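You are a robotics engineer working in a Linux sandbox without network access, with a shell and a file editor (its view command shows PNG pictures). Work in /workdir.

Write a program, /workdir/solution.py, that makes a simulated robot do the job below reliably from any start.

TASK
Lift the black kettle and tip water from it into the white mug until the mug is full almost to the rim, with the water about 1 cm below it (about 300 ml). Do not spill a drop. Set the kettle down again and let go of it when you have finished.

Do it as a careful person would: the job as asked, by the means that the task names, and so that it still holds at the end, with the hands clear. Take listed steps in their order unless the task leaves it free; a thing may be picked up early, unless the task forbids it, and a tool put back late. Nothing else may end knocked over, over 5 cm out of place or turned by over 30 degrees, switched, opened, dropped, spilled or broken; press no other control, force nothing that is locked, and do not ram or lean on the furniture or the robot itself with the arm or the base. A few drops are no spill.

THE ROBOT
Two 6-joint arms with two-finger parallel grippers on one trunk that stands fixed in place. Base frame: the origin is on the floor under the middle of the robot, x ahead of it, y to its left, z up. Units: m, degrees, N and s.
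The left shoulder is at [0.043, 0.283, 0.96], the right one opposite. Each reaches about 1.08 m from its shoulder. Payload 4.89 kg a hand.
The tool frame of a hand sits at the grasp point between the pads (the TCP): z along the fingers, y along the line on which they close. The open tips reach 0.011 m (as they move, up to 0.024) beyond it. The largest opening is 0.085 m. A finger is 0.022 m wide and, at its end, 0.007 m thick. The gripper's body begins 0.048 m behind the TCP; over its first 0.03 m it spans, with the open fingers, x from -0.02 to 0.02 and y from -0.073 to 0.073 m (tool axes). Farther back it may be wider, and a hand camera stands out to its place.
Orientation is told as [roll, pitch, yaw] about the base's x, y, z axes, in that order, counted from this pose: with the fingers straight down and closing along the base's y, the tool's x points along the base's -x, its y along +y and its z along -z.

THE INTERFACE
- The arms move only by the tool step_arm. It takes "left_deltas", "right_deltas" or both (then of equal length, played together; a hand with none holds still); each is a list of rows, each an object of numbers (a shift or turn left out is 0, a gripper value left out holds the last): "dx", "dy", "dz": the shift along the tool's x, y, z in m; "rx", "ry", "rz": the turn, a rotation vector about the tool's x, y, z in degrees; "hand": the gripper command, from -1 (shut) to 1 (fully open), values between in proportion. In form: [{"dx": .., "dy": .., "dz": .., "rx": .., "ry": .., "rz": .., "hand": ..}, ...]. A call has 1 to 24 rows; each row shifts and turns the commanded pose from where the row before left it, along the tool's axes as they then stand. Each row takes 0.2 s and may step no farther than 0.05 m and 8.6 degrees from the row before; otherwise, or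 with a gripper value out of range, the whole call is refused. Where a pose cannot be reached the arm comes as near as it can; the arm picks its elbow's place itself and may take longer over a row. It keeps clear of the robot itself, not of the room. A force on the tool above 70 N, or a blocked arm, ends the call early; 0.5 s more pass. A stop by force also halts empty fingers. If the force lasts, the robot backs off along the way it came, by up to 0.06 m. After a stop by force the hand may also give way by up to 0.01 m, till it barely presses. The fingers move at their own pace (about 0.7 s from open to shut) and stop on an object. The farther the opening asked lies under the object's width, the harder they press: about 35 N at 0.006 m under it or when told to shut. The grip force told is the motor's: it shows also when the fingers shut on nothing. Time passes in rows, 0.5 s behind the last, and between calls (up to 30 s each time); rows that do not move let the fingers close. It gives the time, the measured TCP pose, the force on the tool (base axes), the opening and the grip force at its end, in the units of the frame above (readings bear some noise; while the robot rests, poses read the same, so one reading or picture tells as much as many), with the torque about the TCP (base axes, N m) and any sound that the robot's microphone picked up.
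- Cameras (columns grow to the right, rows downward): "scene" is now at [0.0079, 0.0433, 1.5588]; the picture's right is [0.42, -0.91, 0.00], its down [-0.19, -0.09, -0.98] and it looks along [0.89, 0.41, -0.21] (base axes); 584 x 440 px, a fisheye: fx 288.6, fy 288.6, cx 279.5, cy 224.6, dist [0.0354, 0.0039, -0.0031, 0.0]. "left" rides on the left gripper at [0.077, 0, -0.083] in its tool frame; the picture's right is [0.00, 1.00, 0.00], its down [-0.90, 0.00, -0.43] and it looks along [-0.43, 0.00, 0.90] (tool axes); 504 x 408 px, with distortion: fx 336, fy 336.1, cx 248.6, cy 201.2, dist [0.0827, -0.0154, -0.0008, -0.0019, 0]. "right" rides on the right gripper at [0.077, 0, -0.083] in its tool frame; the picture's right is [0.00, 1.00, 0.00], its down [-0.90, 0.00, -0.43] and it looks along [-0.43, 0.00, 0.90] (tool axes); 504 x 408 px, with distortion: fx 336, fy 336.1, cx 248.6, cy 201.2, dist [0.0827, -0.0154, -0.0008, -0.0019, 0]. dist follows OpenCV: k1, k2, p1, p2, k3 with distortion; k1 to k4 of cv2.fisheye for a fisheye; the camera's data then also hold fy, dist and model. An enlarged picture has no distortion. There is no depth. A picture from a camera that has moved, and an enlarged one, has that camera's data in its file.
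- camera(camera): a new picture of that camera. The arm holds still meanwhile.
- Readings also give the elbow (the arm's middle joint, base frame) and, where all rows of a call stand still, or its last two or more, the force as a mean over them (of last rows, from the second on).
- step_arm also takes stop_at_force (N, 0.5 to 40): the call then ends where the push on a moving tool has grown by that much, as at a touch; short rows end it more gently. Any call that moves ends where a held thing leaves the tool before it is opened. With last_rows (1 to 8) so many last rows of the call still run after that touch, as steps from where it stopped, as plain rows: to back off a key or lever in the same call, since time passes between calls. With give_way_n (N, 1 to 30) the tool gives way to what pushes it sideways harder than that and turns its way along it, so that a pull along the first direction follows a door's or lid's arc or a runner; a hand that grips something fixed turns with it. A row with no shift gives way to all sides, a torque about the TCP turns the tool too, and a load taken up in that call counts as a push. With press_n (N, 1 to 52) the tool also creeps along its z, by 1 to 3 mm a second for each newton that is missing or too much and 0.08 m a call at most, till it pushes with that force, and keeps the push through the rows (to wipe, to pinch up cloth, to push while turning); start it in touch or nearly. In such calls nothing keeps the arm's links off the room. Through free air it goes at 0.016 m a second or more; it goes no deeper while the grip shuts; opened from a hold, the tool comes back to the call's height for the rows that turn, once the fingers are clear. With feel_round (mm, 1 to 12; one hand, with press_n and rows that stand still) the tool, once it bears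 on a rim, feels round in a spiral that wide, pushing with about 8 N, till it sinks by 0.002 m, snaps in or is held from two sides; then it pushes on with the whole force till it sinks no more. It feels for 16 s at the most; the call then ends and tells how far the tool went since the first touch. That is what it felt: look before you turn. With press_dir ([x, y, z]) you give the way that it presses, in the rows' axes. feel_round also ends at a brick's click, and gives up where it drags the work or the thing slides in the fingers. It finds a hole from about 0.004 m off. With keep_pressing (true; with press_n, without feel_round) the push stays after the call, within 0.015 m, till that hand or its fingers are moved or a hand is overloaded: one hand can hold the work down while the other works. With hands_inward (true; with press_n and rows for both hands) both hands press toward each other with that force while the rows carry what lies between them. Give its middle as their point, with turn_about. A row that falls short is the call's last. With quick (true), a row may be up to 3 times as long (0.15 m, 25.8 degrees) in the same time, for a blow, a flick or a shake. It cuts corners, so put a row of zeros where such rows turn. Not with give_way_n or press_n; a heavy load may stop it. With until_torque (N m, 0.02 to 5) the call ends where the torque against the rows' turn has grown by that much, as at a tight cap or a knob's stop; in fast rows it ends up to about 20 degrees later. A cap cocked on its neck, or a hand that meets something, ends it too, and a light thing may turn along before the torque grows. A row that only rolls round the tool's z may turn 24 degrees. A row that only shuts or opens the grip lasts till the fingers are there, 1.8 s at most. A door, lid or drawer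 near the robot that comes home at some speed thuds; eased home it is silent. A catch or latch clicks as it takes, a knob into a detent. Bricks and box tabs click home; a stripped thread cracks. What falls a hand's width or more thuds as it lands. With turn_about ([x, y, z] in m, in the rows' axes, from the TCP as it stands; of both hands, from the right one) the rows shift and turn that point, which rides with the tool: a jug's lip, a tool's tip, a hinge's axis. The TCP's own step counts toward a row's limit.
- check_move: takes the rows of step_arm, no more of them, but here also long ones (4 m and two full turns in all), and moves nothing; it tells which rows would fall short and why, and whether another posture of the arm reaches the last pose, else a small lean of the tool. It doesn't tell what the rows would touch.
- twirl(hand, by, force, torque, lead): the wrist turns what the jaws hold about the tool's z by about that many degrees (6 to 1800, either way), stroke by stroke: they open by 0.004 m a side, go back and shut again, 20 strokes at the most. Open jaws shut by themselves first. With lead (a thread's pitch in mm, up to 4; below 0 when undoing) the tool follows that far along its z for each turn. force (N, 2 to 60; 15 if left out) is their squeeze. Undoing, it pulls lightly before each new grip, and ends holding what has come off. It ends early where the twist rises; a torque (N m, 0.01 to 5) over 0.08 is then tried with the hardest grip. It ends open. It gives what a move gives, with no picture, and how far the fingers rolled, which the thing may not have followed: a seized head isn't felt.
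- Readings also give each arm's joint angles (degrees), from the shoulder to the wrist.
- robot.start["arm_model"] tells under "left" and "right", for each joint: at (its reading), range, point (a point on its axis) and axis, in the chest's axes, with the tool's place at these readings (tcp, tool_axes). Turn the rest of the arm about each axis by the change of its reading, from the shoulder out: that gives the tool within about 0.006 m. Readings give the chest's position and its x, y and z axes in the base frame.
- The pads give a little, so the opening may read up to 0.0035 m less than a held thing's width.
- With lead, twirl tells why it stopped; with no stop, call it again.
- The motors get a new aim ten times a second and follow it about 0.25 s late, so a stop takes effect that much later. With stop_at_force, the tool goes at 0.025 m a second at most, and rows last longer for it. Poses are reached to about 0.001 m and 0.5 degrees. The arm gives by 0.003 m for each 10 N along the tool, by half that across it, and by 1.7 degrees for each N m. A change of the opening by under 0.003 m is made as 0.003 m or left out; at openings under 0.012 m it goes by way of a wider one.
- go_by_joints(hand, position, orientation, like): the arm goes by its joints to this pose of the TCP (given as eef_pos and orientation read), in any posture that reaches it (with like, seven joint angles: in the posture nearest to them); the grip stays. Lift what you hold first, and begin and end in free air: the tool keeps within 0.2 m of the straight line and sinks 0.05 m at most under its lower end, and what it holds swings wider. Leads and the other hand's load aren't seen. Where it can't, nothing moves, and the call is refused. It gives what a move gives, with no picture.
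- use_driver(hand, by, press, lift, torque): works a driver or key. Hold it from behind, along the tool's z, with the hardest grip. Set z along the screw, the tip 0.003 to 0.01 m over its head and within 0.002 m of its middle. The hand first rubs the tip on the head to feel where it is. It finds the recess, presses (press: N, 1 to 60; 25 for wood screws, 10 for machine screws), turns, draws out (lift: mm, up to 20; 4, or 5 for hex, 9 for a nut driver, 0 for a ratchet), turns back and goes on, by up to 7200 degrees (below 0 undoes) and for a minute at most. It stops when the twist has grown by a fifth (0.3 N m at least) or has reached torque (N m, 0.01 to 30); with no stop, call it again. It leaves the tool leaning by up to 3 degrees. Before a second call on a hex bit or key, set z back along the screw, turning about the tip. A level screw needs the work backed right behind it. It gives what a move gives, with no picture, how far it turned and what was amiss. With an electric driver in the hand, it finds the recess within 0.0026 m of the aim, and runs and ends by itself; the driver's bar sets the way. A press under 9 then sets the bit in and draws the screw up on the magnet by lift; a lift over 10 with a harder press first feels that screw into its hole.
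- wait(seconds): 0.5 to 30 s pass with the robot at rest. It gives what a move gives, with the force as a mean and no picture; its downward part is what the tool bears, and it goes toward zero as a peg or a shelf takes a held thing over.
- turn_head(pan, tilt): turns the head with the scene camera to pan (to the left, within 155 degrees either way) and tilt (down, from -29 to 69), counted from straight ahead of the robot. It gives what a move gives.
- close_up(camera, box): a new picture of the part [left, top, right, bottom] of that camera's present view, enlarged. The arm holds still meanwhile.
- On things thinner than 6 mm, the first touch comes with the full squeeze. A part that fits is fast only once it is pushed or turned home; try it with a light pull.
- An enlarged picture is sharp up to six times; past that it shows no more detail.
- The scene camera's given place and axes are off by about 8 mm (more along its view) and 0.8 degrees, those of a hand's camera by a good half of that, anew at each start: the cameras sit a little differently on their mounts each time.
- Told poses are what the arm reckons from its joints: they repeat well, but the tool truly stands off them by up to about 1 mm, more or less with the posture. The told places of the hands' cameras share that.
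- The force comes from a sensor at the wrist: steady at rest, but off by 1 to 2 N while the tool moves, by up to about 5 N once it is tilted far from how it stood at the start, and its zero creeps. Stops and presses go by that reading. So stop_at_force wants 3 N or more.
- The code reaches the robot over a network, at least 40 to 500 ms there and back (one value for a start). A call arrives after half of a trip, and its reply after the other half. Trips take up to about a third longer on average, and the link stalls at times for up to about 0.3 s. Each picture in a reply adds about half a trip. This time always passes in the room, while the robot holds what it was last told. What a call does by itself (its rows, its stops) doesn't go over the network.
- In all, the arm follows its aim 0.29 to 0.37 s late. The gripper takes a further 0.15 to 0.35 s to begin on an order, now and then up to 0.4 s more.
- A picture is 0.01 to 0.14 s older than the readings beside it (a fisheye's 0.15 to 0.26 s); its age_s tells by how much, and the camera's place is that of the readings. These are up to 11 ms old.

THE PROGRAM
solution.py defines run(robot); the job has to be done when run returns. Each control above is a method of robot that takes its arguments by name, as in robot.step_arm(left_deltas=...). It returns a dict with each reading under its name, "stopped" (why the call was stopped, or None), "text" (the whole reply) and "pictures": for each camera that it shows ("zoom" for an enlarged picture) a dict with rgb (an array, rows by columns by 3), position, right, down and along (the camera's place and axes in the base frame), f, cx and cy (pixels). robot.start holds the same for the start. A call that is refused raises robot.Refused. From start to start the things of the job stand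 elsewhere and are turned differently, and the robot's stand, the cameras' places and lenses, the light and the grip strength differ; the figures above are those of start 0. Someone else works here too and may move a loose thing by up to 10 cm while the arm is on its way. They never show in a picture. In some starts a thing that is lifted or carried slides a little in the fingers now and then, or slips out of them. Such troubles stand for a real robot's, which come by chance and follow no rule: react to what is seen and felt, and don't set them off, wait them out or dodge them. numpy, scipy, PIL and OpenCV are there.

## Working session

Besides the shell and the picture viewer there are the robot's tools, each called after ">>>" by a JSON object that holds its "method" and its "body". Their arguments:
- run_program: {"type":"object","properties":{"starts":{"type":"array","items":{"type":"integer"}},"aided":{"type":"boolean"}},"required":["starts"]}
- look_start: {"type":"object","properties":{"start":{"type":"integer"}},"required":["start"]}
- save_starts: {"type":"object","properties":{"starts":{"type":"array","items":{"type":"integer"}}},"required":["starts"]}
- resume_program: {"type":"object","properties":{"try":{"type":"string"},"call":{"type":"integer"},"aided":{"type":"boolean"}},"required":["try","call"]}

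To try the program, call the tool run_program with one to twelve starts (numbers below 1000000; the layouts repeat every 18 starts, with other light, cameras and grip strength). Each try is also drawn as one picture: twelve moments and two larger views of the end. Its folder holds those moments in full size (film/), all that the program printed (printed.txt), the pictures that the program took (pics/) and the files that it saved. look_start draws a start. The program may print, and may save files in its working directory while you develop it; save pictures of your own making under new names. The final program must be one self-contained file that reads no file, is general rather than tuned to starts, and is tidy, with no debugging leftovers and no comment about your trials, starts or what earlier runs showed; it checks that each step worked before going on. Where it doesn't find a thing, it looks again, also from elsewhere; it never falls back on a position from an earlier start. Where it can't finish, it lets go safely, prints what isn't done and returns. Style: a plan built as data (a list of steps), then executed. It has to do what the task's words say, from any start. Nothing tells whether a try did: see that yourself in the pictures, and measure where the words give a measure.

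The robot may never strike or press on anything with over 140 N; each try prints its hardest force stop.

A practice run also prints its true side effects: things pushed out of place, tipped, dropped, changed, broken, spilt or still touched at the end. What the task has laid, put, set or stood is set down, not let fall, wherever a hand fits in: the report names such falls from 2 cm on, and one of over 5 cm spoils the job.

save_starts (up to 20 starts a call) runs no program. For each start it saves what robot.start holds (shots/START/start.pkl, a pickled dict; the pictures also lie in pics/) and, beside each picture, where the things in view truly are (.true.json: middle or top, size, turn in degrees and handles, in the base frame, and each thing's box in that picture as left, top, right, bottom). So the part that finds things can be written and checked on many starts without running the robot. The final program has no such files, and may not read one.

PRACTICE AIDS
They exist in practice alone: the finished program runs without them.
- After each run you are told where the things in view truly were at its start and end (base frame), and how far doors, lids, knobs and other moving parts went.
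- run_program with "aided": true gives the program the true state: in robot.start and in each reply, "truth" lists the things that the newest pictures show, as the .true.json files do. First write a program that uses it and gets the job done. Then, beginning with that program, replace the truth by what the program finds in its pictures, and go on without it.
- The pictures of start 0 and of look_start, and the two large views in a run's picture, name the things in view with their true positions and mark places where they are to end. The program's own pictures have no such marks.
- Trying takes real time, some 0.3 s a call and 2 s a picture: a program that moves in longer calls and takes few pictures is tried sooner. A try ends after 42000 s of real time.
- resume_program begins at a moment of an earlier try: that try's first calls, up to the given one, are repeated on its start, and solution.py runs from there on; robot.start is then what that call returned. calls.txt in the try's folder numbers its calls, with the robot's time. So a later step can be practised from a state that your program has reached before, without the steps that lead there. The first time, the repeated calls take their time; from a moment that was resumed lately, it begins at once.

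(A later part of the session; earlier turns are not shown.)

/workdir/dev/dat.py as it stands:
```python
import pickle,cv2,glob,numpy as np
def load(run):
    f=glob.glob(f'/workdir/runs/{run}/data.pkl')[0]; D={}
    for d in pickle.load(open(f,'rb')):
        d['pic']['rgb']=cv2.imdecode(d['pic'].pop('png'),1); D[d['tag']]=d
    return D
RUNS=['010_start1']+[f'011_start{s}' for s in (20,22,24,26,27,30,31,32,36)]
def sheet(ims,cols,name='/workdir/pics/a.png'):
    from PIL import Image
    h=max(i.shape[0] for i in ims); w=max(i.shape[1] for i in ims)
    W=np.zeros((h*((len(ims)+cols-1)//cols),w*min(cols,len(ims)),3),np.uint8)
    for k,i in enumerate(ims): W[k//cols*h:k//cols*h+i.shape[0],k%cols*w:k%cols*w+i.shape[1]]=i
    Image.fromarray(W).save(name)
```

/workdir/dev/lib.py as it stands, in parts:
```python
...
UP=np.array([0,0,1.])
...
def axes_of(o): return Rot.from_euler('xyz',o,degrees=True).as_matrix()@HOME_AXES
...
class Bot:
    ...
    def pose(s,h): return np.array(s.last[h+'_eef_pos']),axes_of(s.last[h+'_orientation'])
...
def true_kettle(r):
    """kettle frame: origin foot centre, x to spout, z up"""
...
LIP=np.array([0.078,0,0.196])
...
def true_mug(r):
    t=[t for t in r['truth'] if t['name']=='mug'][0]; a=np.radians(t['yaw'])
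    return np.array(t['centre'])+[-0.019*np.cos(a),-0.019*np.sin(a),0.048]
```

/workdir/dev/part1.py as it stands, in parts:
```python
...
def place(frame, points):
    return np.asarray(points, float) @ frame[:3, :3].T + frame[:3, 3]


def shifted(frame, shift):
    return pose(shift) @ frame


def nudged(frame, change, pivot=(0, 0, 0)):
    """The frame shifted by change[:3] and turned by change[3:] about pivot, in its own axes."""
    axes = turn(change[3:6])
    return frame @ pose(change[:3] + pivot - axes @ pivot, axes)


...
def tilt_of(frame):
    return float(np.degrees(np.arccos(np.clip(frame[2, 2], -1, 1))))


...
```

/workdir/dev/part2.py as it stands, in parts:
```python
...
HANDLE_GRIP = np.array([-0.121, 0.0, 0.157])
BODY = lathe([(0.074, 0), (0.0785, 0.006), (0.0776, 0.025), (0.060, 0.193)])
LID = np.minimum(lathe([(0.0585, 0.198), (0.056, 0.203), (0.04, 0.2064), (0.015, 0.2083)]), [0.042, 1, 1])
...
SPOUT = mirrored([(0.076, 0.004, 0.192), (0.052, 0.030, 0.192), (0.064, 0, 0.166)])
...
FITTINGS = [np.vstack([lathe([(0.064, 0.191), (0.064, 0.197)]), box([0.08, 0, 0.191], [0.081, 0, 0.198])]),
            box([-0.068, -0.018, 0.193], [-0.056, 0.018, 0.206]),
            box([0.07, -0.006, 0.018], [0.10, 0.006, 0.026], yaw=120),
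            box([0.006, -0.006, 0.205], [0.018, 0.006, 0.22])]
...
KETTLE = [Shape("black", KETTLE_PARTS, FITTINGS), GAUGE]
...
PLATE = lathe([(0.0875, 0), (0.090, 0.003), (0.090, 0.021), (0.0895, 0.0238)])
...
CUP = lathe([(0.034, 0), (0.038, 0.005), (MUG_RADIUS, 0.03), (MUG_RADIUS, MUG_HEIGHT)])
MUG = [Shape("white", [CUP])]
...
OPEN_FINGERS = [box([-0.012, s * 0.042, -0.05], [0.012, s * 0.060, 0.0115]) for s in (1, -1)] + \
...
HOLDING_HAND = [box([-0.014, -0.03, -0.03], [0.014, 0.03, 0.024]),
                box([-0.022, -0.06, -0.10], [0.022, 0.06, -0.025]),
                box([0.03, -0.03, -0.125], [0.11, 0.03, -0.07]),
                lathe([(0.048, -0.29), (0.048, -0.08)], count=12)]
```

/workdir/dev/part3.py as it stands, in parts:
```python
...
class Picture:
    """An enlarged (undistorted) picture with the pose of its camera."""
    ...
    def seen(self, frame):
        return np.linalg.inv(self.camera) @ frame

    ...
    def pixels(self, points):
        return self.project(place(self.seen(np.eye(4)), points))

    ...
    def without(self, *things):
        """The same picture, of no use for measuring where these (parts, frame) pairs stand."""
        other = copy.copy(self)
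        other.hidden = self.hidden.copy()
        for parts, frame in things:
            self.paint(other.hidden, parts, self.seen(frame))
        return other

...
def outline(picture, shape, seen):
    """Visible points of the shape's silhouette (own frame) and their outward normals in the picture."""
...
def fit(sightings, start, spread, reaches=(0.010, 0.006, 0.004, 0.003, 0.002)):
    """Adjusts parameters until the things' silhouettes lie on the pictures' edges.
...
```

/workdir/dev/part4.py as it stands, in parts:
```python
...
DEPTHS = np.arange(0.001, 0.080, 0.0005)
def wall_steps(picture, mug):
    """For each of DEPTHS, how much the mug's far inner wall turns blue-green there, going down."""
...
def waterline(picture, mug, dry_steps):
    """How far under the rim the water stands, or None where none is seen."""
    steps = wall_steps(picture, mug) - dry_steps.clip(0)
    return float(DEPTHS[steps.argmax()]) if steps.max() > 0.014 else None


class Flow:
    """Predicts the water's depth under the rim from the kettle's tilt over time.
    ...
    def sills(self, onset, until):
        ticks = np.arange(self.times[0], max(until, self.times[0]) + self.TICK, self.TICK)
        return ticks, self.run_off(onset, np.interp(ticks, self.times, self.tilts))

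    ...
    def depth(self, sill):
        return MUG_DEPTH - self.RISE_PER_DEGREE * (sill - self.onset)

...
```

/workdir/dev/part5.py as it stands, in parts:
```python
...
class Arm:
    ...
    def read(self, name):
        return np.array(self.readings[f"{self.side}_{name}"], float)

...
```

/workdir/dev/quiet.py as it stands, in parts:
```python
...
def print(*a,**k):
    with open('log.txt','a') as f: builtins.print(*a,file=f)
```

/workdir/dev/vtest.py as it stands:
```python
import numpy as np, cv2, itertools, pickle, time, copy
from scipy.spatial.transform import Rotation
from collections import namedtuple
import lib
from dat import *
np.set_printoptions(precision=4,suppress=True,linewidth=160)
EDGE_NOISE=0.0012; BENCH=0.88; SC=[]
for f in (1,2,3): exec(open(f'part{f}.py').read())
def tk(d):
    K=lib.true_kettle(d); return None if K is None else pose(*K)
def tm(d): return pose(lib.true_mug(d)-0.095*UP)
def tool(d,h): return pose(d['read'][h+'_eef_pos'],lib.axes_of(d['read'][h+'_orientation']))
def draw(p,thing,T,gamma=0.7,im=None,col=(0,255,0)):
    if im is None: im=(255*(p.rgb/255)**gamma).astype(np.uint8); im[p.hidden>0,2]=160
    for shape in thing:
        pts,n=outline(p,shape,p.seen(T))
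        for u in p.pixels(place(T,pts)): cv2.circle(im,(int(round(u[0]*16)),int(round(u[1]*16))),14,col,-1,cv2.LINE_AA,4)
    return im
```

```bash
cd /workdir; for s in 37 38 42 45; do echo == $s; sed -n '/STEP aim/,/STEP take back/p' runs/013_start$s/log.txt | grep -v support | sed -e 's/foot \[[^]]*\]//g' -e 's/\(\[[0-9.]*\),[0-9., ]*, \([0-9.]*\]\)/\1..\2/' | cut -c1-170; grep -E "weight|yaw |follow left|refused|short" runs/013_start$s/log.txt; done
```

```text
== 37
STEP aim 82.5
   watch  y129.2 t52.7 r-0.3 lip [0.7786 0.1326 1.0349] | true  y129.2 t52.7 r-0.2 lip [0.7798 0.1332 1.0344] w 0.0241 21.4
   watch  y129.2 t52.7 r-0.1 lip [0.7797 0.1329 1.0346] | true  y129.3 t52.7 r-0.2 lip [0.7796 0.1328 1.0344] w 0.0241 21.8
   mug [0.7745 0.1357 0.882 ] depth None
STEP pour 94.8
   tip 96.10..98.20 [55.5..66.5] F [  1.6  -0.9 -13.3] 21.6
   tip 98.80..101.90 [66.5..74.3] F [  0.9  -0.7 -13.5] 21.7
   see t 102.31 None onset 71.47 (guess 71.47) true  y131.6 t73.2 r1.1 lip [0.7791 0.1275 0.9879]
   tip 103.40..104.90 [74.3..77.3] F [  1.6  -0.7 -13.5] 21.6
   see t 105.39 0.07 onset 71.23 (guess 71.47) true  y130.1 t76.1 r-0.2 lip [0.7793 0.1287 0.9886]
   tip 106.20..107.70 [77.3..80.3] F [  1.7  -0.8 -12.5] 22.3
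   see t 108.12 0.0505 onset 71.07 (guess 71.47) true  y130.7 t79.2 r0.6 lip [0.7788 0.1282 0.9884]
   tip 109.00..110.50 [80.3..83.3] F [  2.1   0.  -11.9] 21.5
   see t 110.92 0.032 onset 71.19 (guess 71.47) true  y129.7 t82.2 r-0.4 lip [0.7794 0.129  0.9889]
   tip 111.70..112.60 [83.3..84.5] F [  1.4  -0.5 -11.3] 22.3
   see t 112.97 0.019000000000000003 onset 71.19 (guess 71.47) true  y126.6 t83.1 r-3.3 lip [0.7797 0.1302 0.9893]
   tip 114.00..116.90 [84.5..68.9] F [  1.    0.  -11.3] 22.1
   mug [0.7745 0.1357 0.882 ] depth 0.012
STEP take back 118.8
   weight 13.6
   yaw 130 160 mug [0.7739 0.1367] others []
== 38
STEP aim 72.3
   watch  y149.5 t54.0 r0.0 lip [0.7769 0.0297 1.0308] | true  y149.8 t54.2 r-0.2 lip [0.7748 0.0286 1.0298] w 0.0248 29.4
   watch  y149.9 t53.8 r0.2 lip [0.7775 0.0294 1.031 ] | true  y149.5 t54.2 r-0.7 lip [0.7749 0.0289 1.0291] w 0.0248 30.0
   mug [0.7657 0.0319 0.8823] depth None
STEP pour 82.0
   tip 82.80..84.90 [55.0..65.7] F [  2.7  -0.3 -13.4] 30.6
   tip 85.20..88.30 [65.7..73.5] F [  1.7  -0.3 -13.1] 29.7
   see t 88.50 None onset 70.69 (guess 70.69) true  y147.0 t73.3 r-3.3 lip [0.7741 0.0273 0.9859]
   tip 89.00..90.50 [73.5..76.5] F [  2.3  -0.7 -13.8] 29.7
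   see t 90.67 0.07150000000000001 onset 70.09 (guess 70.69) true  y147.5 t76.0 r-2.8 lip [0.7733 0.0268 0.9866]
   tip 91.20..92.70 [76.5..79.5] F [  1.9  -1.  -12.5] 29.5
   see t 92.85 0.0555 onset 70.29 (guess 70.69) true  y146.1 t78.9 r-4.2 lip [0.7731 0.0274 0.9868]
   tip 93.30..94.80 [79.5..82.5] F [  1.7   0.4 -11.5] 29.8
   see t 94.93 0.0375 onset 70.49 (guess 70.69) true  y143.9 t82.0 r-6.4 lip [0.7738 0.0273 0.9869]
   tip 95.50..97.00 [82.5..84.2] F [  1.9  -0.4 -11.2] 30.0
   see t 97.16 0.0195 onset 70.57 (guess 70.69) true  y145.3 t83.5 r-4.9 lip [0.7725 0.0265 0.987 ]
   tip 97.60..100.70 [84.2..68.2] F [  1.7  -0.1 -10.4] 29.7
   mug [0.7657 0.0319 0.8823] depth 0.012
STEP take back 102.5
   weight 13.8
   yaw 150 170 mug [0.7657 0.033 ] others [[0.8, -0.189], [1.122, -0.434]]
== 42
STEP aim 70.0
   watch  y131.0 t55.5 r1.1 lip [ 0.8259 -0.019   1.0277] | true  y130.9 t55.6 r1.2 lip [ 0.8261 -0.0191  1.0264] w 0.0244 42.8
   watch  y131.1 t55.4 r1.5 lip [ 0.8265 -0.0188  1.0274] | true  y130.9 t55.6 r1.2 lip [ 0.8261 -0.0191  1.0264] w 0.0244 42.8
   mug [ 0.8189 -0.0063  0.8814] depth None
STEP pour 79.8
   tip 80.60..82.50 [55.0..64.3] F [ -4.1   6.2 -17.7] 42.9
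   tip 82.80..85.90 [64.3..72.1] F [ -4.4   5.5 -18.6] 43.0
   see t 86.14 None onset 69.32 (guess 69.33) true  y129.5 t71.7 r-0.3 lip [ 0.825  -0.0146  0.9875]
   tip 86.50..88.00 [72.1..75.1] F [ -3.4   5.6 -18.2] 42.7
   see t 88.20 None onset 69.32 (guess 69.33) true  y129.5 t74.6 r-0.1 lip [ 0.825  -0.0142  0.9869]
   tip 88.50..90.00 [75.1..78.1] F [ -4.9   5.8 -17.7] 42.8
   see t 90.14 0.0665 onset 70.72 (guess 69.33) true  y129.6 t77.7 r-0.4 lip [ 0.8243 -0.0153  0.9869]
   tip 90.50..92.00 [78.1..81.1] F [ -4.1   6.1 -16.7] 42.7
   see t 92.13 0.046 onset 70.44 (guess 69.33) true  y128.0 t80.8 r-1.8 lip [ 0.8254 -0.0144  0.9869]
   tip 92.50..94.00 [81.1..84.1] F [ -3.8   6.  -15.8] 43.0
   see t 94.14 0.026000000000000002 onset 70.36 (guess 69.33) true  y125.7 t83.7 r-4.0 lip [ 0.8255 -0.0143  0.9875]
   tip 94.60..95.50 [84.1..84.1] F [ -4.    6.2 -15.3] 42.5
   see t 95.67 0.0155 onset 70.48 (guess 69.33) true  y125.2 t83.7 r-4.5 lip [ 0.8257 -0.0143  0.9874]
   tip 96.00..98.50 [84.1..68.2] F [ -4.    6.  -14.9] 42.2
   mug [ 0.8189 -0.0063  0.8814] depth 0.0115
STEP take back 100.2
   weight 14.149999999999999
   yaw 130 150 mug [ 0.8187 -0.0063] others [[1.066, -0.434], [1.024, -0.364]]
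   follow right it fell short
   TROUBLE the right arm did not arrive: it fell short
== 45
STEP aim 65.1
   watch  y128.8 t54.8 r-0.8 lip [0.7488 0.0377 1.0298] | true  y129.6 t54.4 r-0.7 lip [0.748  0.0397 1.0303] w 0.0244 31.6
   watch  y128.7 t54.7 r-0.6 lip [0.7501 0.0382 1.0296] | true  y129.1 t54.8 r-1.0 lip [0.7493 0.0396 1.0293] w 0.0244 32.4
   mug [0.7399 0.0436 0.881 ] depth None
STEP pour 73.4
   tip 73.80..75.90 [55.0..66.1] F [ -5.2   0.2 -16.5] 31.9
   tip 76.20..79.30 [66.1..73.9] F [ -5.1   0.3 -15.9] 31.3
   see t 79.36 None onset 71.12 (guess 71.12) true  y130.0 t73.3 r-0.3 lip [0.7452 0.039  0.9859]
   tip 79.90..81.40 [73.9..76.9] F [ -5.1   0.4 -16.4] 31.7
   see t 81.51 0.0695 onset 70.04 (guess 71.12) true  y130.2 t76.1 r0.1 lip [0.7456 0.0386 0.9853]
   tip 81.80..83.30 [76.9..79.9] F [ -5.   -0.1 -15. ] 31.6
   see t 83.35 0.055 onset 70.32 (guess 71.12) true  y131.1 t79.2 r1.1 lip [0.7457 0.0386 0.9854]
   tip 83.80..85.30 [79.9..82.9] F [ -5.3  -0.2 -14. ] 31.6
   see t 85.40 0.035 onset 70.40 (guess 71.12) true  y127.4 t82.2 r-2.6 lip [0.7469 0.0396 0.9841]
   tip 85.70..87.20 [82.9..84.1] F [ -5.3   0.1 -13.4] 31.8
   see t 87.24 0.019000000000000003 onset 70.44 (guess 71.12) true  y130.1 t83.3 r0.2 lip [0.7456 0.0394 0.9851]
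   tip 87.80..90.90 [84.1..68.1] F [ -5.3   0.8 -13. ] 31.8
   mug [0.7399 0.0436 0.881 ] depth 0.012
STEP take back 92.6
   weight 13.69
   yaw 130 150 mug [0.74   0.0439] others [[1.073, -0.392]]
```

```bash
cd /workdir/dev; cat >> dat.py <<'EOF'
def load2(run):
    D=pickle.load(open(f'/workdir/runs/{run}/data2.pkl','rb'))
    for d in D['data']: d['pic']['rgb']=cv2.imdecode(d['pic'].pop('png'),1)
    return D
EOF
cat > w6.py <<'EOF'
import sys
from dat import *
ims=[]
for r in sys.argv[1:]:
    P=[d for d in load2(r)['data'] if d['step']=='pour']
    for i in (0,3,len(P)-3,len(P)-1): ims.append(cv2.resize(P[i]['pic']['rgb'][::-1,::-1],None,fx=0.75,fy=0.75,interpolation=cv2.INTER_AREA))
sheet(ims,4)
EOF
python3 w6.py 013_start{37,38,42,45}
```

```text
(no output)
```

View /workdir/pics/a.png

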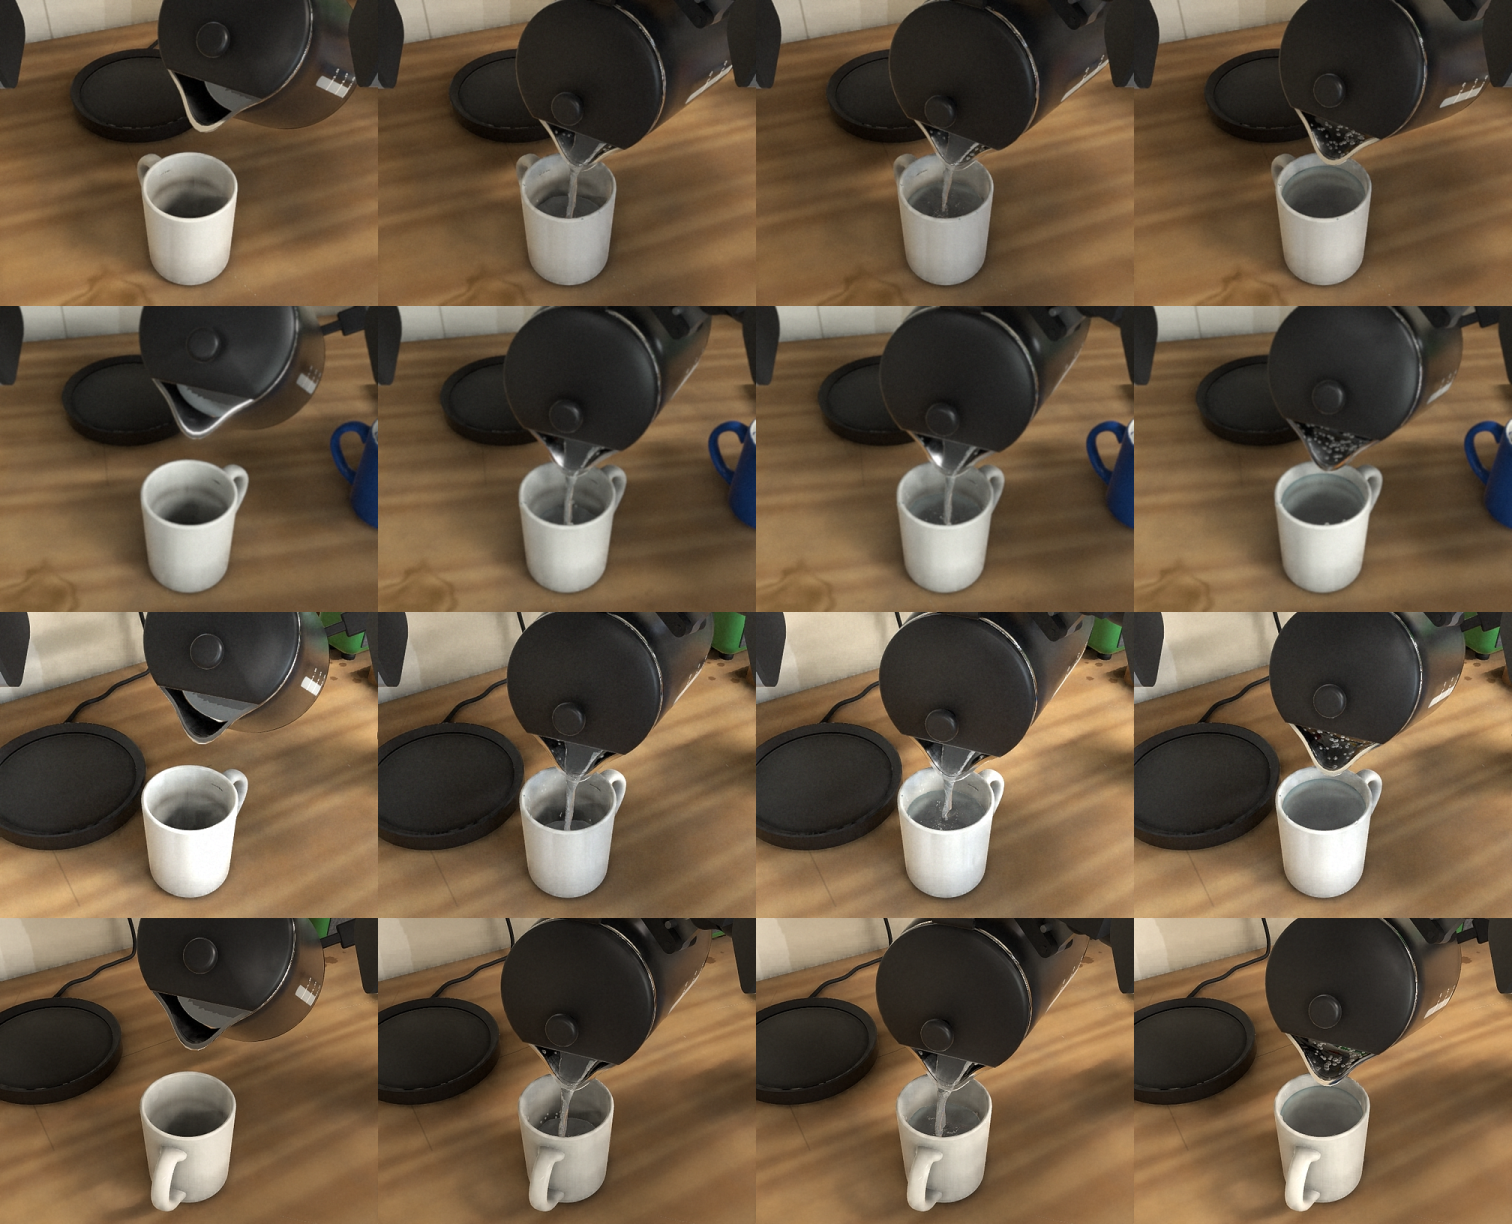

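```bash
cd /workdir/dev; cat > w7.py <<'EOF'
import sys
exec(open('vtest.py').read())
ims=[]
for r in sys.argv[1:]:
    D=load2(r)['data']
    for d in ([d for d in D if d['step']=='choose'][-1],[d for d in D if d['step']=='measure'][0],[d for d in D if d['step']=='measure'][2]):
        ims.append(cv2.resize(d['pic']['rgb'][::-1,::-1],None,fx=0.75,fy=0.75,interpolation=cv2.INTER_AREA))
    d=[d for d in D if d['step']=='bring'][0]; ims.append(cv2.resize(d['pic']['rgb'][::-1,::-1],None,fx=0.75,fy=0.75,interpolation=cv2.INTER_AREA))
sheet(ims,4)
EOF
python3 w7.py 013_start{37,42,45}; tail -8 ../runs/013_start42/log.txt
```

```text
   support []
STEP withdraw 146.3
   follow right it fell short
   TROUBLE the right arm did not arrive: it fell short
   support []
STEP withdraw 150.3
   support []
END 154.6
```

View /workdir/pics/a.png

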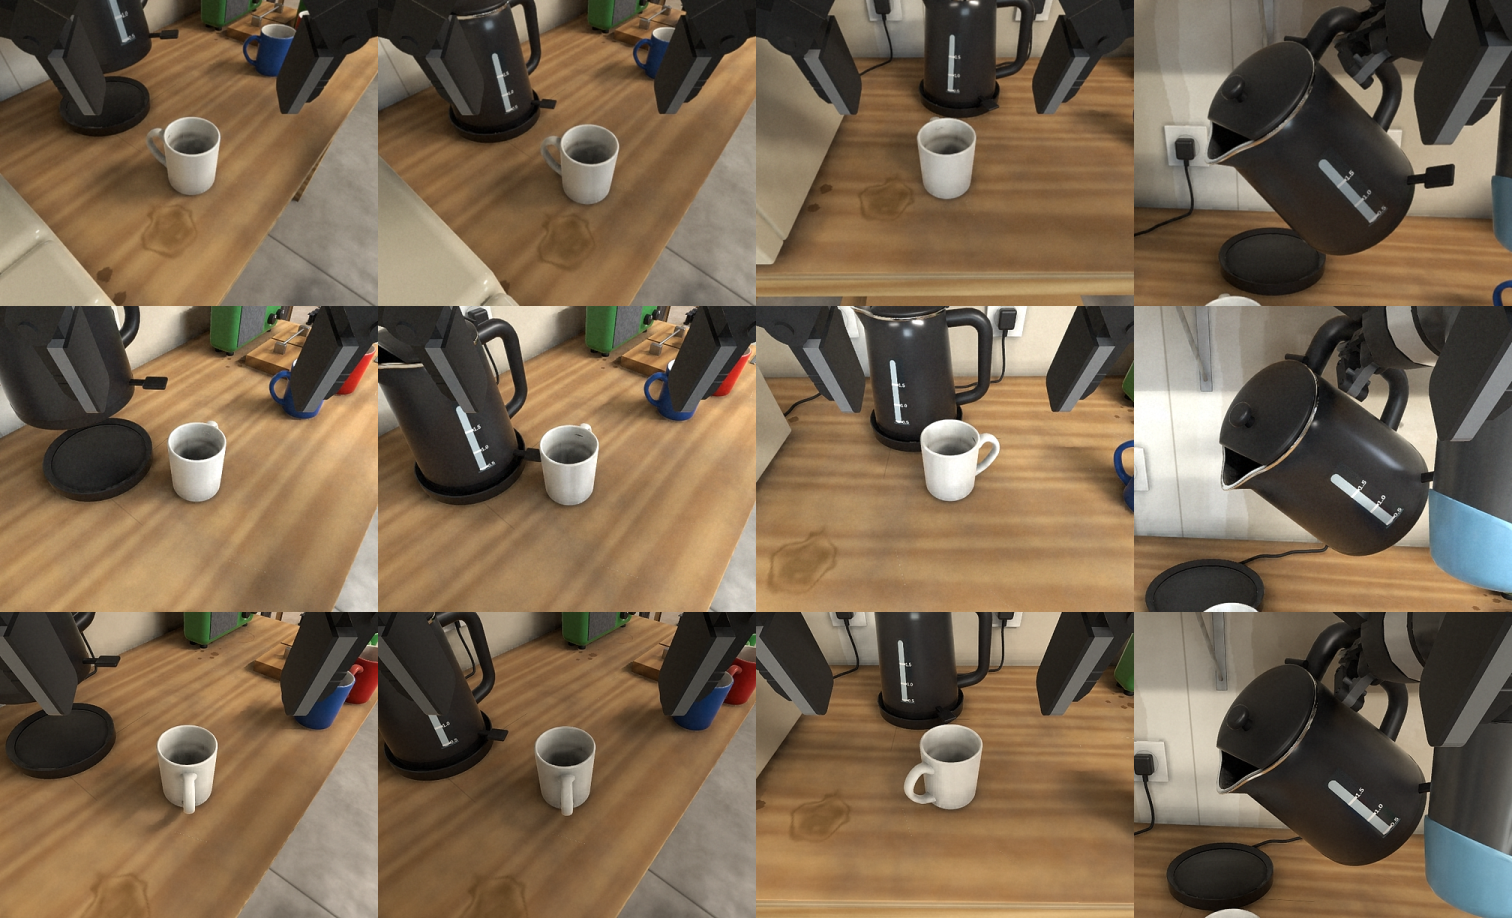

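```bash
cd /workdir/dev; cat > vtest.py <<'EOF'
import pickle, time, sys
import lib
from dat import *
for f in range(7): exec(open(f'part{f}.py').read())
np.set_printoptions(precision=4,suppress=True,linewidth=160)
def tk(d):
    K=lib.true_kettle(d) if d.get('truth') else None; return None if K is None else pose(*K)
def tm(d): return pose(lib.true_mug(d)-0.095*UP)
def tool(d,h): return pose(d['read'][h+'_eef_pos'],lib.axes_of(d['read'][h+'_orientation']))
def pic(d): return Picture(d['pic'],d['mount']).without((OPEN_FINGERS,tool(d,'left')),(HOLDING_HAND,tool(d,'right')))
def draw(p,thing,T,gamma=0.7,im=None,col=(0,255,0)):
    if im is None: im=(255*(p.rgb/255)**gamma).astype(np.uint8); im[p.hidden>0,2]=160
    for shape in thing:
        pts,n=outline(p,shape,p.seen(T))
        for u in p.pixels(place(T,pts)): cv2.circle(im,(int(round(u[0]*16)),int(round(u[1]*16))),14,col,-1,cv2.LINE_AA,4)
    return im
EOF
cat > w8.py <<'EOF'
exec(open('vtest.py').read())
for r in sys.argv[1:]:
    P=[d for d in load2(r)['data'] if d['step']=='pour']; dry=None; print(r)
    for d in P:
        K=tool(d,'right')@d['held']; p=pic(d); w=p.without(([BODY,LID,SPOUT,FITTINGS[0]],K))
        s=wall_steps(w,d['mug'])
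        if dry is None: dry=s.clip(0); s0=s
        else: s=s-dry
        i=s.argmax(); s2=s.copy(); s2[max(0,i-12):i+12]=0
        t0=time.time(); q=p.without(([CUP],d['mug']),([PLATE],d['base']))
        x,sup=fit(lambda x:[(q,KETTLE,q.seen(nudged(K,x,HANDLE_GRIP)))],np.zeros(6),[0.003]*3+[1.5,2,1.5],(0.012,0.008,0.004,0.002)); t1=time.time()
        x2,sup2=fit(lambda x:[(w,MUG,w.seen(shifted(d['mug'],[*x,0])))],np.zeros(2),[0.004]*2,(0.006,0.002)); t2=time.time()
        K2=nudged(K,x,HANDLE_GRIP); T=tk(d)
        print('  d %.1f s %.3f next %.3f | lip move'%(DEPTHS[i]*1e3,s[i],s2.max()),((place(K2,LIP)-place(K,LIP))*1e3).round(1),'true',None if T is None else ((place(T,LIP)-place(K,LIP))*1e3).round(1),'tilt %.1f'%(tilt_of(K2)-tilt_of(K)),'sup %.2f'%sup[0],'mug',(x2*1e3).round(1),'%.2f'%sup2[0],'%.2f %.2f'%(t1-t0,t2-t1))
EOF
python3 w8.py 013_start{37,38,42,45}
cat > w9.py <<'EOF'
exec(open('vtest.py').read())
from scipy.optimize import least_squares
F=[load2(r) for r in sys.argv[1:]]
def obs(D):
    f=D['flow']; o=[(t,d) for t,d in f['sightings'] if d is not None]
    P=[d for d in D['data'] if d['step']=='pour']; W=lambda d:pic(d).without(([BODY,LID,SPOUT,FITTINGS[0]],tool(d,'right')@d['held']))
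    return o+[(P[-1]['read']['t'],waterline(W(P[-1]),P[-1]['mug'],wall_steps(W(P[0]),P[0]['mug'])))]
O=[obs(D) for D in F]
def res(x,p,lag):
    out=[]
    for D,o,on in zip(F,O,x[3:]):
        f=Flow(14); f.__dict__.update(D['flow']); f.RISE_PER_DEGREE=x[0]/1000; f.RATE=x[1]; f.POWER=p; f.onset=on; f.times=[t+lag for t in f.times]
        t,s=f.sills(on,o[-1][0]); r=np.array([f.depth(np.interp(a,t,s))-d for a,d in o])*1000; r[:-1]-=x[2]; r*=np.r_[np.linspace(0.4,1,len(r)-1),1.5]; out.append(r)
    return out
for p in(1,1.5,2):
  for lag in(0,-0.15):
    r=least_squares(lambda x:np.r_[np.concatenate(res(x,p,lag)),x[2]*1.0],[6.85,0.165*4**(1.5-p),0]+[70.4]*len(F)); print(p,lag,r.x.round(3),round(r.cost,1))
    if p==1.5 and lag==0:
        for a in res(r.x,p,lag): print('    ',a.round(1))
EOF
python3 w9.py 013_start{37,38,42,45}
```

```text
013_start37
  d 35.5 s 0.012 next 0.003 | lip move [ 0.1 -0.  -3.9] true [-0.8 -0.1 -0. ] tilt 0.8 sup 0.88 mug [-0.1 -0.1] 1.00 0.02 0.01
  d 54.0 s 0.004 next 0.004 | lip move [ 6.6 -0.6 -0.8] true [-1.9  1.8  1. ] tilt 1.3 sup 0.30 mug [-0.4 -0.1] 1.00 0.02 0.01
  d 70.0 s 0.028 next 0.003 | lip move [ 2.5 -5.6 -2.7] true [-1.5  2.4  1.4] tilt 1.8 sup 0.12 mug [-0.3  0. ] 1.00 0.02 0.01
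  d 50.5 s 0.022 next 0.002 | lip move [ 1.8 -4.4 -1.8] true [-2.5  3.   1.5] tilt 1.4 sup 0.23 mug [-0.3 -0. ] 0.99 0.02 0.01
  d 32.0 s 0.037 next 0.006 | lip move [ 1.1 -2.7 -0.9] true [-2.9  3.1  1.4] tilt 0.8 sup 0.30 mug [-0.3 -0. ] 0.99 0.02 0.01
  d 19.0 s 0.043 next 0.016 | lip move [ 1.4 -1.9 -0.6] true [-1.5  4.2  1.4] tilt 0.7 sup 0.38 mug [-0.4 -0.1] 1.00 0.02 0.01
  d 12.0 s 0.045 next 0.006 | lip move [-0.5  4.1  3.4] true [0.  4.8 1.9] tilt -1.3 sup 0.68 mug [-0.2 -0. ] 0.99 0.02 0.01
013_start38
  d 36.0 s 0.008 next 0.005 | lip move [0.8 1.7 0.7] true [-1.4  0.4 -1.5] tilt -0.0 sup 0.75 mug [-0.  -0.1] 0.90 0.02 0.01
  d 2.5 s 0.003 next 0.003 | lip move [ 5.5 -1.3 -0.9] true [-1.5  0.8 -2. ] tilt 1.5 sup 0.47 mug [-0.1 -0.1] 0.91 0.02 0.01
  d 71.5 s 0.015 next 0.004 | lip move [ 3.7 -1.1 -0.5] true [-2.6  0.7 -1.2] tilt 1.0 sup 0.40 mug [-0.1 -0. ] 0.91 0.02 0.01
  d 55.5 s 0.022 next 0.002 | lip move [ 1.6  0.4 -0.1] true [-2.8  1.1 -1.2] tilt 0.3 sup 0.45 mug [-0.1 -0.1] 0.90 0.02 0.01
  d 37.5 s 0.031 next 0.003 | lip move [0.6 0.5 0. ] true [-2.2  1.2 -1.4] tilt 0.1 sup 0.40 mug [-0.1 -0.1] 0.91 0.02 0.01
  d 19.5 s 0.036 next 0.005 | lip move [0.6 1.  0.1] true [-2.6  1.4 -1. ] tilt -0.0 sup 0.38 mug [-0.2 -0. ] 0.92 0.02 0.01
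  d 12.0 s 0.046 next 0.006 | lip move [ 7.4 -1.7 -2.2] true [-2.7  1.7 -0.2] tilt 2.1 sup 0.26 mug [-0.1 -0. ] 0.89 0.02 0.01
013_start42
  d 36.5 s 0.008 next 0.003 | lip move [1.  1.4 0.2] true [-0.8 -0.4 -0.7] tilt -0.2 sup 0.73 mug [-0.1 -0.1] 0.90 0.02 0.01
  d 72.0 s 0.006 next 0.003 | lip move [ 7.6 -5.9 -1.6] true [-0.1  0.8 -0.4] tilt 2.5 sup 0.47 mug [-0.2 -0.1] 0.87 0.02 0.01
  d 70.0 s 0.005 next 0.005 | lip move [ 4.7 -0.9  0. ] true [-0.5  1.1  0. ] tilt 0.9 sup 0.35 mug [-0.2 -0.1] 0.85 0.02 0.01
  d 66.5 s 0.025 next 0.003 | lip move [1.6 0.6 0.1] true [-0.6  1.1  0.5] tilt 0.1 sup 0.40 mug [-0.1 -0.1] 0.85 0.02 0.01
  d 46.0 s 0.026 next 0.006 | lip move [1.1 1.4 0.3] true [-0.3  1.2 -0.1] tilt -0.1 sup 0.47 mug [-0.2 -0.1] 0.85 0.02 0.01
  d 26.0 s 0.035 next 0.008 | lip move [0.8 1.2 0.3] true [-0.1  1.5 -0.5] tilt -0.1 sup 0.45 mug [-0.2 -0.1] 0.86 0.02 0.01
  d 15.5 s 0.046 next 0.005 | lip move [0.8 1.1 0.3] true [ 0.   1.5 -0.5] tilt -0.1 sup 0.45 mug [-0.2 -0.1] 0.85 0.02 0.01
  d 11.5 s 0.048 next 0.005 | lip move [ 8.9 -7.2 -2.5] true [-0.5  1.7  0.3] tilt 3.1 sup 0.34 mug [-0.1 -0.2] 0.89 0.02 0.01
013_start45
  d 34.5 s 0.005 next 0.003 | lip move [-1.7 -0.1  1.8] true [-0.7  1.1  0.6] tilt -0.2 sup 0.73 mug [ 0.5 -0.5] 0.93 0.02 0.01
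  d 39.5 s 0.003 next 0.002 | lip move [ 5.5 -5.1 -1.6] true [-1.6  3.2  0.5] tilt 2.0 sup 0.42 mug [ 0.4 -0.2] 0.78 0.02 0.01
  d 69.5 s 0.017 next 0.004 | lip move [ 4.2 -3.1 -0.5] true [-1.9  2.6 -0. ] tilt 1.3 sup 0.40 mug [ 0.4 -0.3] 0.81 0.02 0.01
  d 55.0 s 0.023 next 0.002 | lip move [ 1.5 -0.2 -0.1] true [-2.3  3.1  0.4] tilt 0.3 sup 0.45 mug [ 0.3 -0.3] 0.82 0.02 0.01
  d 35.0 s 0.033 next 0.006 | lip move [0.7 0.3 0. ] true [-1.8  3.7 -0.1] tilt 0.1 sup 0.40 mug [ 0.3 -0.3] 0.82 0.02 0.01
  d 19.0 s 0.039 next 0.008 | lip move [0.6 0.4 0.1] true [-2.   3.7 -0. ] tilt 0.0 sup 0.40 mug [ 0.3 -0.3] 0.82 0.02 0.01
  d 12.0 s 0.045 next 0.002 | lip move [0.1 2.5 1.7] true [-1.1  3.7  1.2] tilt -0.7 sup 0.74 mug [ 0.3 -0.2] 0.84 0.02 0.01
1 0 [ 6.606  0.517  0.235 72.276 71.66  71.522 71.582] 1.6
1 -0.15 [ 6.733  0.444  0.207 72.275 71.611 71.457 71.527] 1.6
1.5 0 [ 6.622  0.202  0.412 71.398 70.781 70.659 70.717] 1.8
     [-0.4  0.4 -0.3  0.6 -0.3]
     [ 0.7  0.2 -0.3 -0.  -0. ]
     [-1.  -0.3  0.  -0.1  0.4]
     [ 0.7 -0.2 -0.2  0.4 -0.3]
1.5 -0.15 [ 6.751  0.162  0.354 71.257 70.595 70.457 70.525] 1.9
2 0 [ 6.632  0.067  0.511 70.481 69.865 69.751 69.808] 2.0
2 -0.15 [ 6.763  0.05   0.443 70.203 69.543 69.415 69.48 ] 2.0
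```

```bash
cd /workdir/dev; cat build.sh; wc -l part*.py hooks.py; cat part0.py part1.py part2.py
```

```text
#!/bin/bash
# build.sh final | dry | wet
cd /workdir/dev; cat part[0-7].py > ../solution.py
case $1 in
 dry) cat hooks.py >> ../solution.py; echo "DRY=True" >> ../solution.py;;
 wet) cat hooks.py >> ../solution.py; echo "DRY=False" >> ../solution.py;;
esac
[ -n "$2" ] && cat $2 >> ../solution.py
cd ..; python3 -m pyflakes solution.py 2>/dev/null; python3 -m py_compile solution.py; wc -l solution.py
   39 part0.py
  101 part1.py
   55 part2.py
  206 part3.py
   93 part4.py
  143 part5.py
  422 part6.py
   41 part7.py
   75 hooks.py
 1175 total
"""Fills the white mug from the black kettle and sets the kettle back on its base.

The right hand holds the kettle by its handle; the left hand only carries its camera. Things are
located by fitting their silhouettes to pictures, and the pour is steered by the waterline that
the left camera sees on the mug's inner wall. Lengths are in m, angles in degrees.
"""

import copy
import itertools
from collections import Counter, namedtuple

import cv2
import numpy as np
from scipy.spatial.transform import Rotation

BENCH = 0.88                # height of the bench top
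LOW_CLUTTER = BENCH + 0.035  # the kettle stays above this, clear of its base and of flat things
ABOVE_MUGS = BENCH + 0.125   # and above this while it is carried
WANTED_DEPTH = 0.010        # of the water under the rim
DEPTH_TOLERANCE = 0.0035
READY_TILT = 55.0           # well short of pouring
MOST_TILT = 97.0
LIP_OVER_RIM = 0.010
LIP_SHORT_OF_MIDDLE = 0.012
HANDLE_OPENING = 0.1        # gripper command at which a finger fits between handle and body
ROW_TIME, CALL_TAIL, ARM_LAG = 0.2, 0.5, 0.33
EDGE_NOISE = 0.0012
FOUND = 0.5                 # share of a silhouette that has to lie on edges of the picture
TRIES = 3


class Trouble(Exception):
    """A step did not work."""


class Slipped(Trouble):
    """The kettle is no longer in the hand."""


# ---------------------------------------------------------------- geometry

UP = np.array([0.0, 0.0, 1.0])
FINGERS_DOWN = np.diag([-1.0, 1.0, -1.0])


def unit(v):
    return np.asarray(v, float) / np.linalg.norm(v)


def turn(vector_deg):
    """Rotation matrix of a rotation vector given in degrees."""
    return cv2.Rodrigues(np.radians(np.asarray(vector_deg, float)))[0]


def turn_vector(rotation):
    return np.degrees(Rotation.from_matrix(rotation).as_rotvec())


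def yaw_pitch(yaw, pitch):
    """Axes whose x points to the compass angle yaw and dips by pitch."""
    return turn([0, 0, yaw]) @ turn([0, pitch, 0])


def heading(yaw, pitch=0.0):
    return yaw_pitch(yaw, pitch)[:, 0]


def pose(position=(0, 0, 0), axes=np.eye(3)):
    matrix = np.eye(4)
    matrix[:3, :3], matrix[:3, 3] = axes, position
    return matrix


def place(frame, points):
    return np.asarray(points, float) @ frame[:3, :3].T + frame[:3, 3]


def shifted(frame, shift):
    return pose(shift) @ frame


def nudged(frame, change, pivot=(0, 0, 0)):
    """The frame shifted by change[:3] and turned by change[3:] about pivot, in its own axes."""
    axes = turn(change[3:6])
    return frame @ pose(change[:3] + pivot - axes @ pivot, axes)


def distance(a, b):
    return float(np.linalg.norm(a[:3, 3] - b[:3, 3]))


def angle(a, b):
    return float(np.linalg.norm(turn_vector(a[:3, :3].T @ b[:3, :3])))


def yaw_of(frame):
    return float(np.degrees(np.arctan2(-frame[0, 1], frame[1, 1])))


def tilt_of(frame):
    return float(np.degrees(np.arccos(np.clip(frame[2, 2], -1, 1))))


def line(start, goal, step, turn_step):
    """Evenly spaced poses from just after start up to goal."""
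    shift, spin = goal[:3, 3] - start[:3, 3], turn_vector(goal[:3, :3] @ start[:3, :3].T)
    count = max(1, int(np.ceil(max(np.linalg.norm(shift) / step, np.linalg.norm(spin) / turn_step))))
    return [pose(start[:3, 3] + shift * s, turn(spin * s) @ start[:3, :3]) for s in np.arange(1, count + 1) / count]


def gap(balls, others):
    """The least distance between two sets of balls, given as rows of centre and radius."""
    between = np.linalg.norm(balls[:, None, :3] - others[None, :, :3], axis=2)
    return float((between - balls[:, None, 3] - others[None, :, 3]).min())


def lathe(profile, x=0.0, count=64):
    """Points on a surface of revolution about z, from (radius, height) pairs."""
    a = np.linspace(0, 2 * np.pi, count, endpoint=False)
    return np.vstack([np.column_stack([x + r * np.cos(a), r * np.sin(a), np.full(count, z)])
                      for r, z in profile])


def tube(path, radius):
    """Convex pieces of a round tube along a path of (x, z) points."""
    path = np.array([(x, 0, z) for x, z in path])
    a = np.linspace(0, 2 * np.pi, 24, endpoint=False)[:, None]
    rings = [centre + radius * (np.cos(a) * np.cross([0, 1, 0], unit(along)) + np.sin(a) * [0, 1, 0])
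             for centre, along in zip(path, np.gradient(path, axis=0))]
    return [np.vstack(pair) for pair in zip(rings, rings[1:])]


def box(low, high, yaw=0.0):
    return np.array(list(itertools.product(*zip(low, high))), float) @ yaw_pitch(yaw, 0).T


def mirrored(points, yaw=0.0):
    return np.vstack([points, np.multiply(points, [1, -1, 1])]) @ yaw_pitch(yaw, 0).T


# ---------------------------------------------------------------- the things

# parts: convex point sets whose outline is measured; cover: parts that only hide outline;
# facing: for a mark on a surface, the direction from which it can be seen.
Shape = namedtuple("Shape", "look parts cover facing", defaults=((), None))

# The kettle's frame: origin in the middle of its foot, x towards the spout, z up.
LIP = np.array([0.078, 0.0, 0.196])
KETTLE_MIDDLE = np.array([0.0, 0.0, 0.11])
HANDLE_GRIP = np.array([-0.121, 0.0, 0.157])
BODY = lathe([(0.074, 0), (0.0785, 0.006), (0.0776, 0.025), (0.060, 0.193)])
LID = np.minimum(lathe([(0.0585, 0.198), (0.056, 0.203), (0.04, 0.2064), (0.015, 0.2083)]), [0.042, 1, 1])
KNOB = lathe([(0.009, 0.218), (0.0116, 0.221), (0.0116, 0.224), (0.008, 0.227)], x=0.0124, count=24)
SPOUT = mirrored([(0.076, 0.004, 0.192), (0.052, 0.030, 0.192), (0.064, 0, 0.166)])
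SWITCH = box([0.0975, -0.0116, 0.021], [0.125, 0.0116, 0.0254], yaw=120)
HANDLE = tube([(-0.060, 0.179), (-0.080, 0.180), (-0.100, 0.1805), (-0.112, 0.175), (-0.121, 0.162),
               (-0.122, 0.148), (-0.1243, 0.110), (-0.1263, 0.076), (-0.124, 0.060), (-0.113, 0.048),
               (-0.098, 0.0427), (-0.075, 0.036)], 0.011)
FITTINGS = [np.vstack([lathe([(0.064, 0.191), (0.064, 0.197)]), box([0.08, 0, 0.191], [0.081, 0, 0.198])]),
            box([-0.068, -0.018, 0.193], [-0.056, 0.018, 0.206]),
            box([0.07, -0.006, 0.018], [0.10, 0.006, 0.026], yaw=120),
            box([0.006, -0.006, 0.205], [0.018, 0.006, 0.22])]
GAUGE = Shape("white",
              [mirrored([(0.076, 0.0048, 0.048), (0.0665, 0.0048, 0.138), (0.066, 0.002, 0.1426)], yaw=74.6)],
              [box([0.07, -0.01, 0.04], [0.08, 0.01, 0.052], yaw=74.6)], heading(74.6))
KETTLE_PARTS = [BODY, LID, KNOB, SPOUT, SWITCH, *HANDLE]
KETTLE = [Shape("black", KETTLE_PARTS, FITTINGS), GAUGE]
KETTLE_SKIN = np.vstack([lathe([(0.080 - 0.1 * z, z) for z in np.linspace(0, 0.196, 21)], count=36), SPOUT, SWITCH, LIP])

SEAT_HEIGHT = 0.016
PLATE = lathe([(0.0875, 0), (0.090, 0.003), (0.090, 0.021), (0.0895, 0.0238)])
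BASE = [Shape("black", [PLATE])]
KETTLE_ON_BASE = [Shape("black", [*KETTLE_PARTS, PLATE - SEAT_HEIGHT * UP], FITTINGS), GAUGE]

MUG_RADIUS, MUG_BORE, MUG_HEIGHT, MUG_DEPTH, MUG_HANDLE_REACH = 0.039, 0.0345, 0.095, 0.090, 0.078
CUP = lathe([(0.034, 0), (0.038, 0.005), (MUG_RADIUS, 0.03), (MUG_RADIUS, MUG_HEIGHT)])
MUG = [Shape("white", [CUP])]

# What stands on the bench: its shapes, a round body to search for, the height of its frame above
# the bench, the height and radius of a ball around it, and how unsure its yaw is.
Kind = namedtuple("Kind", "thing body foot middle radius yaw_spread")
A_MUG = Kind(MUG, CUP, 0.0, 0.05, 0.08, 0.0)
A_KETTLE = Kind(KETTLE_ON_BASE, np.vstack([BODY, LID]) + SEAT_HEIGHT * UP, SEAT_HEIGHT, 0.10, 0.17, 10.0)
A_BASE = Kind(BASE, PLATE, 0.0, 0.01, 0.11, 0.0)

# The hands, in their tool frames, as far as they can hide something from a camera.
HAND_CAMERA = pose([0.077, 0, -0.083], turn([0, -25.5, 0]) @ turn([0, 0, 90]))
OPEN_FINGERS = [box([-0.012, s * 0.042, -0.05], [0.012, s * 0.060, 0.0115]) for s in (1, -1)] + \
               [box([-0.015, s * 0.045, -0.07], [0.015, s * 0.075, -0.015]) for s in (1, -1)]
HOLDING_HAND = [box([-0.014, -0.03, -0.03], [0.014, 0.03, 0.024]),
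                box([-0.022, -0.06, -0.10], [0.022, 0.06, -0.025]),
                box([0.03, -0.03, -0.125], [0.11, 0.03, -0.07]),
                lathe([(0.048, -0.29), (0.048, -0.08)], count=12)]
```

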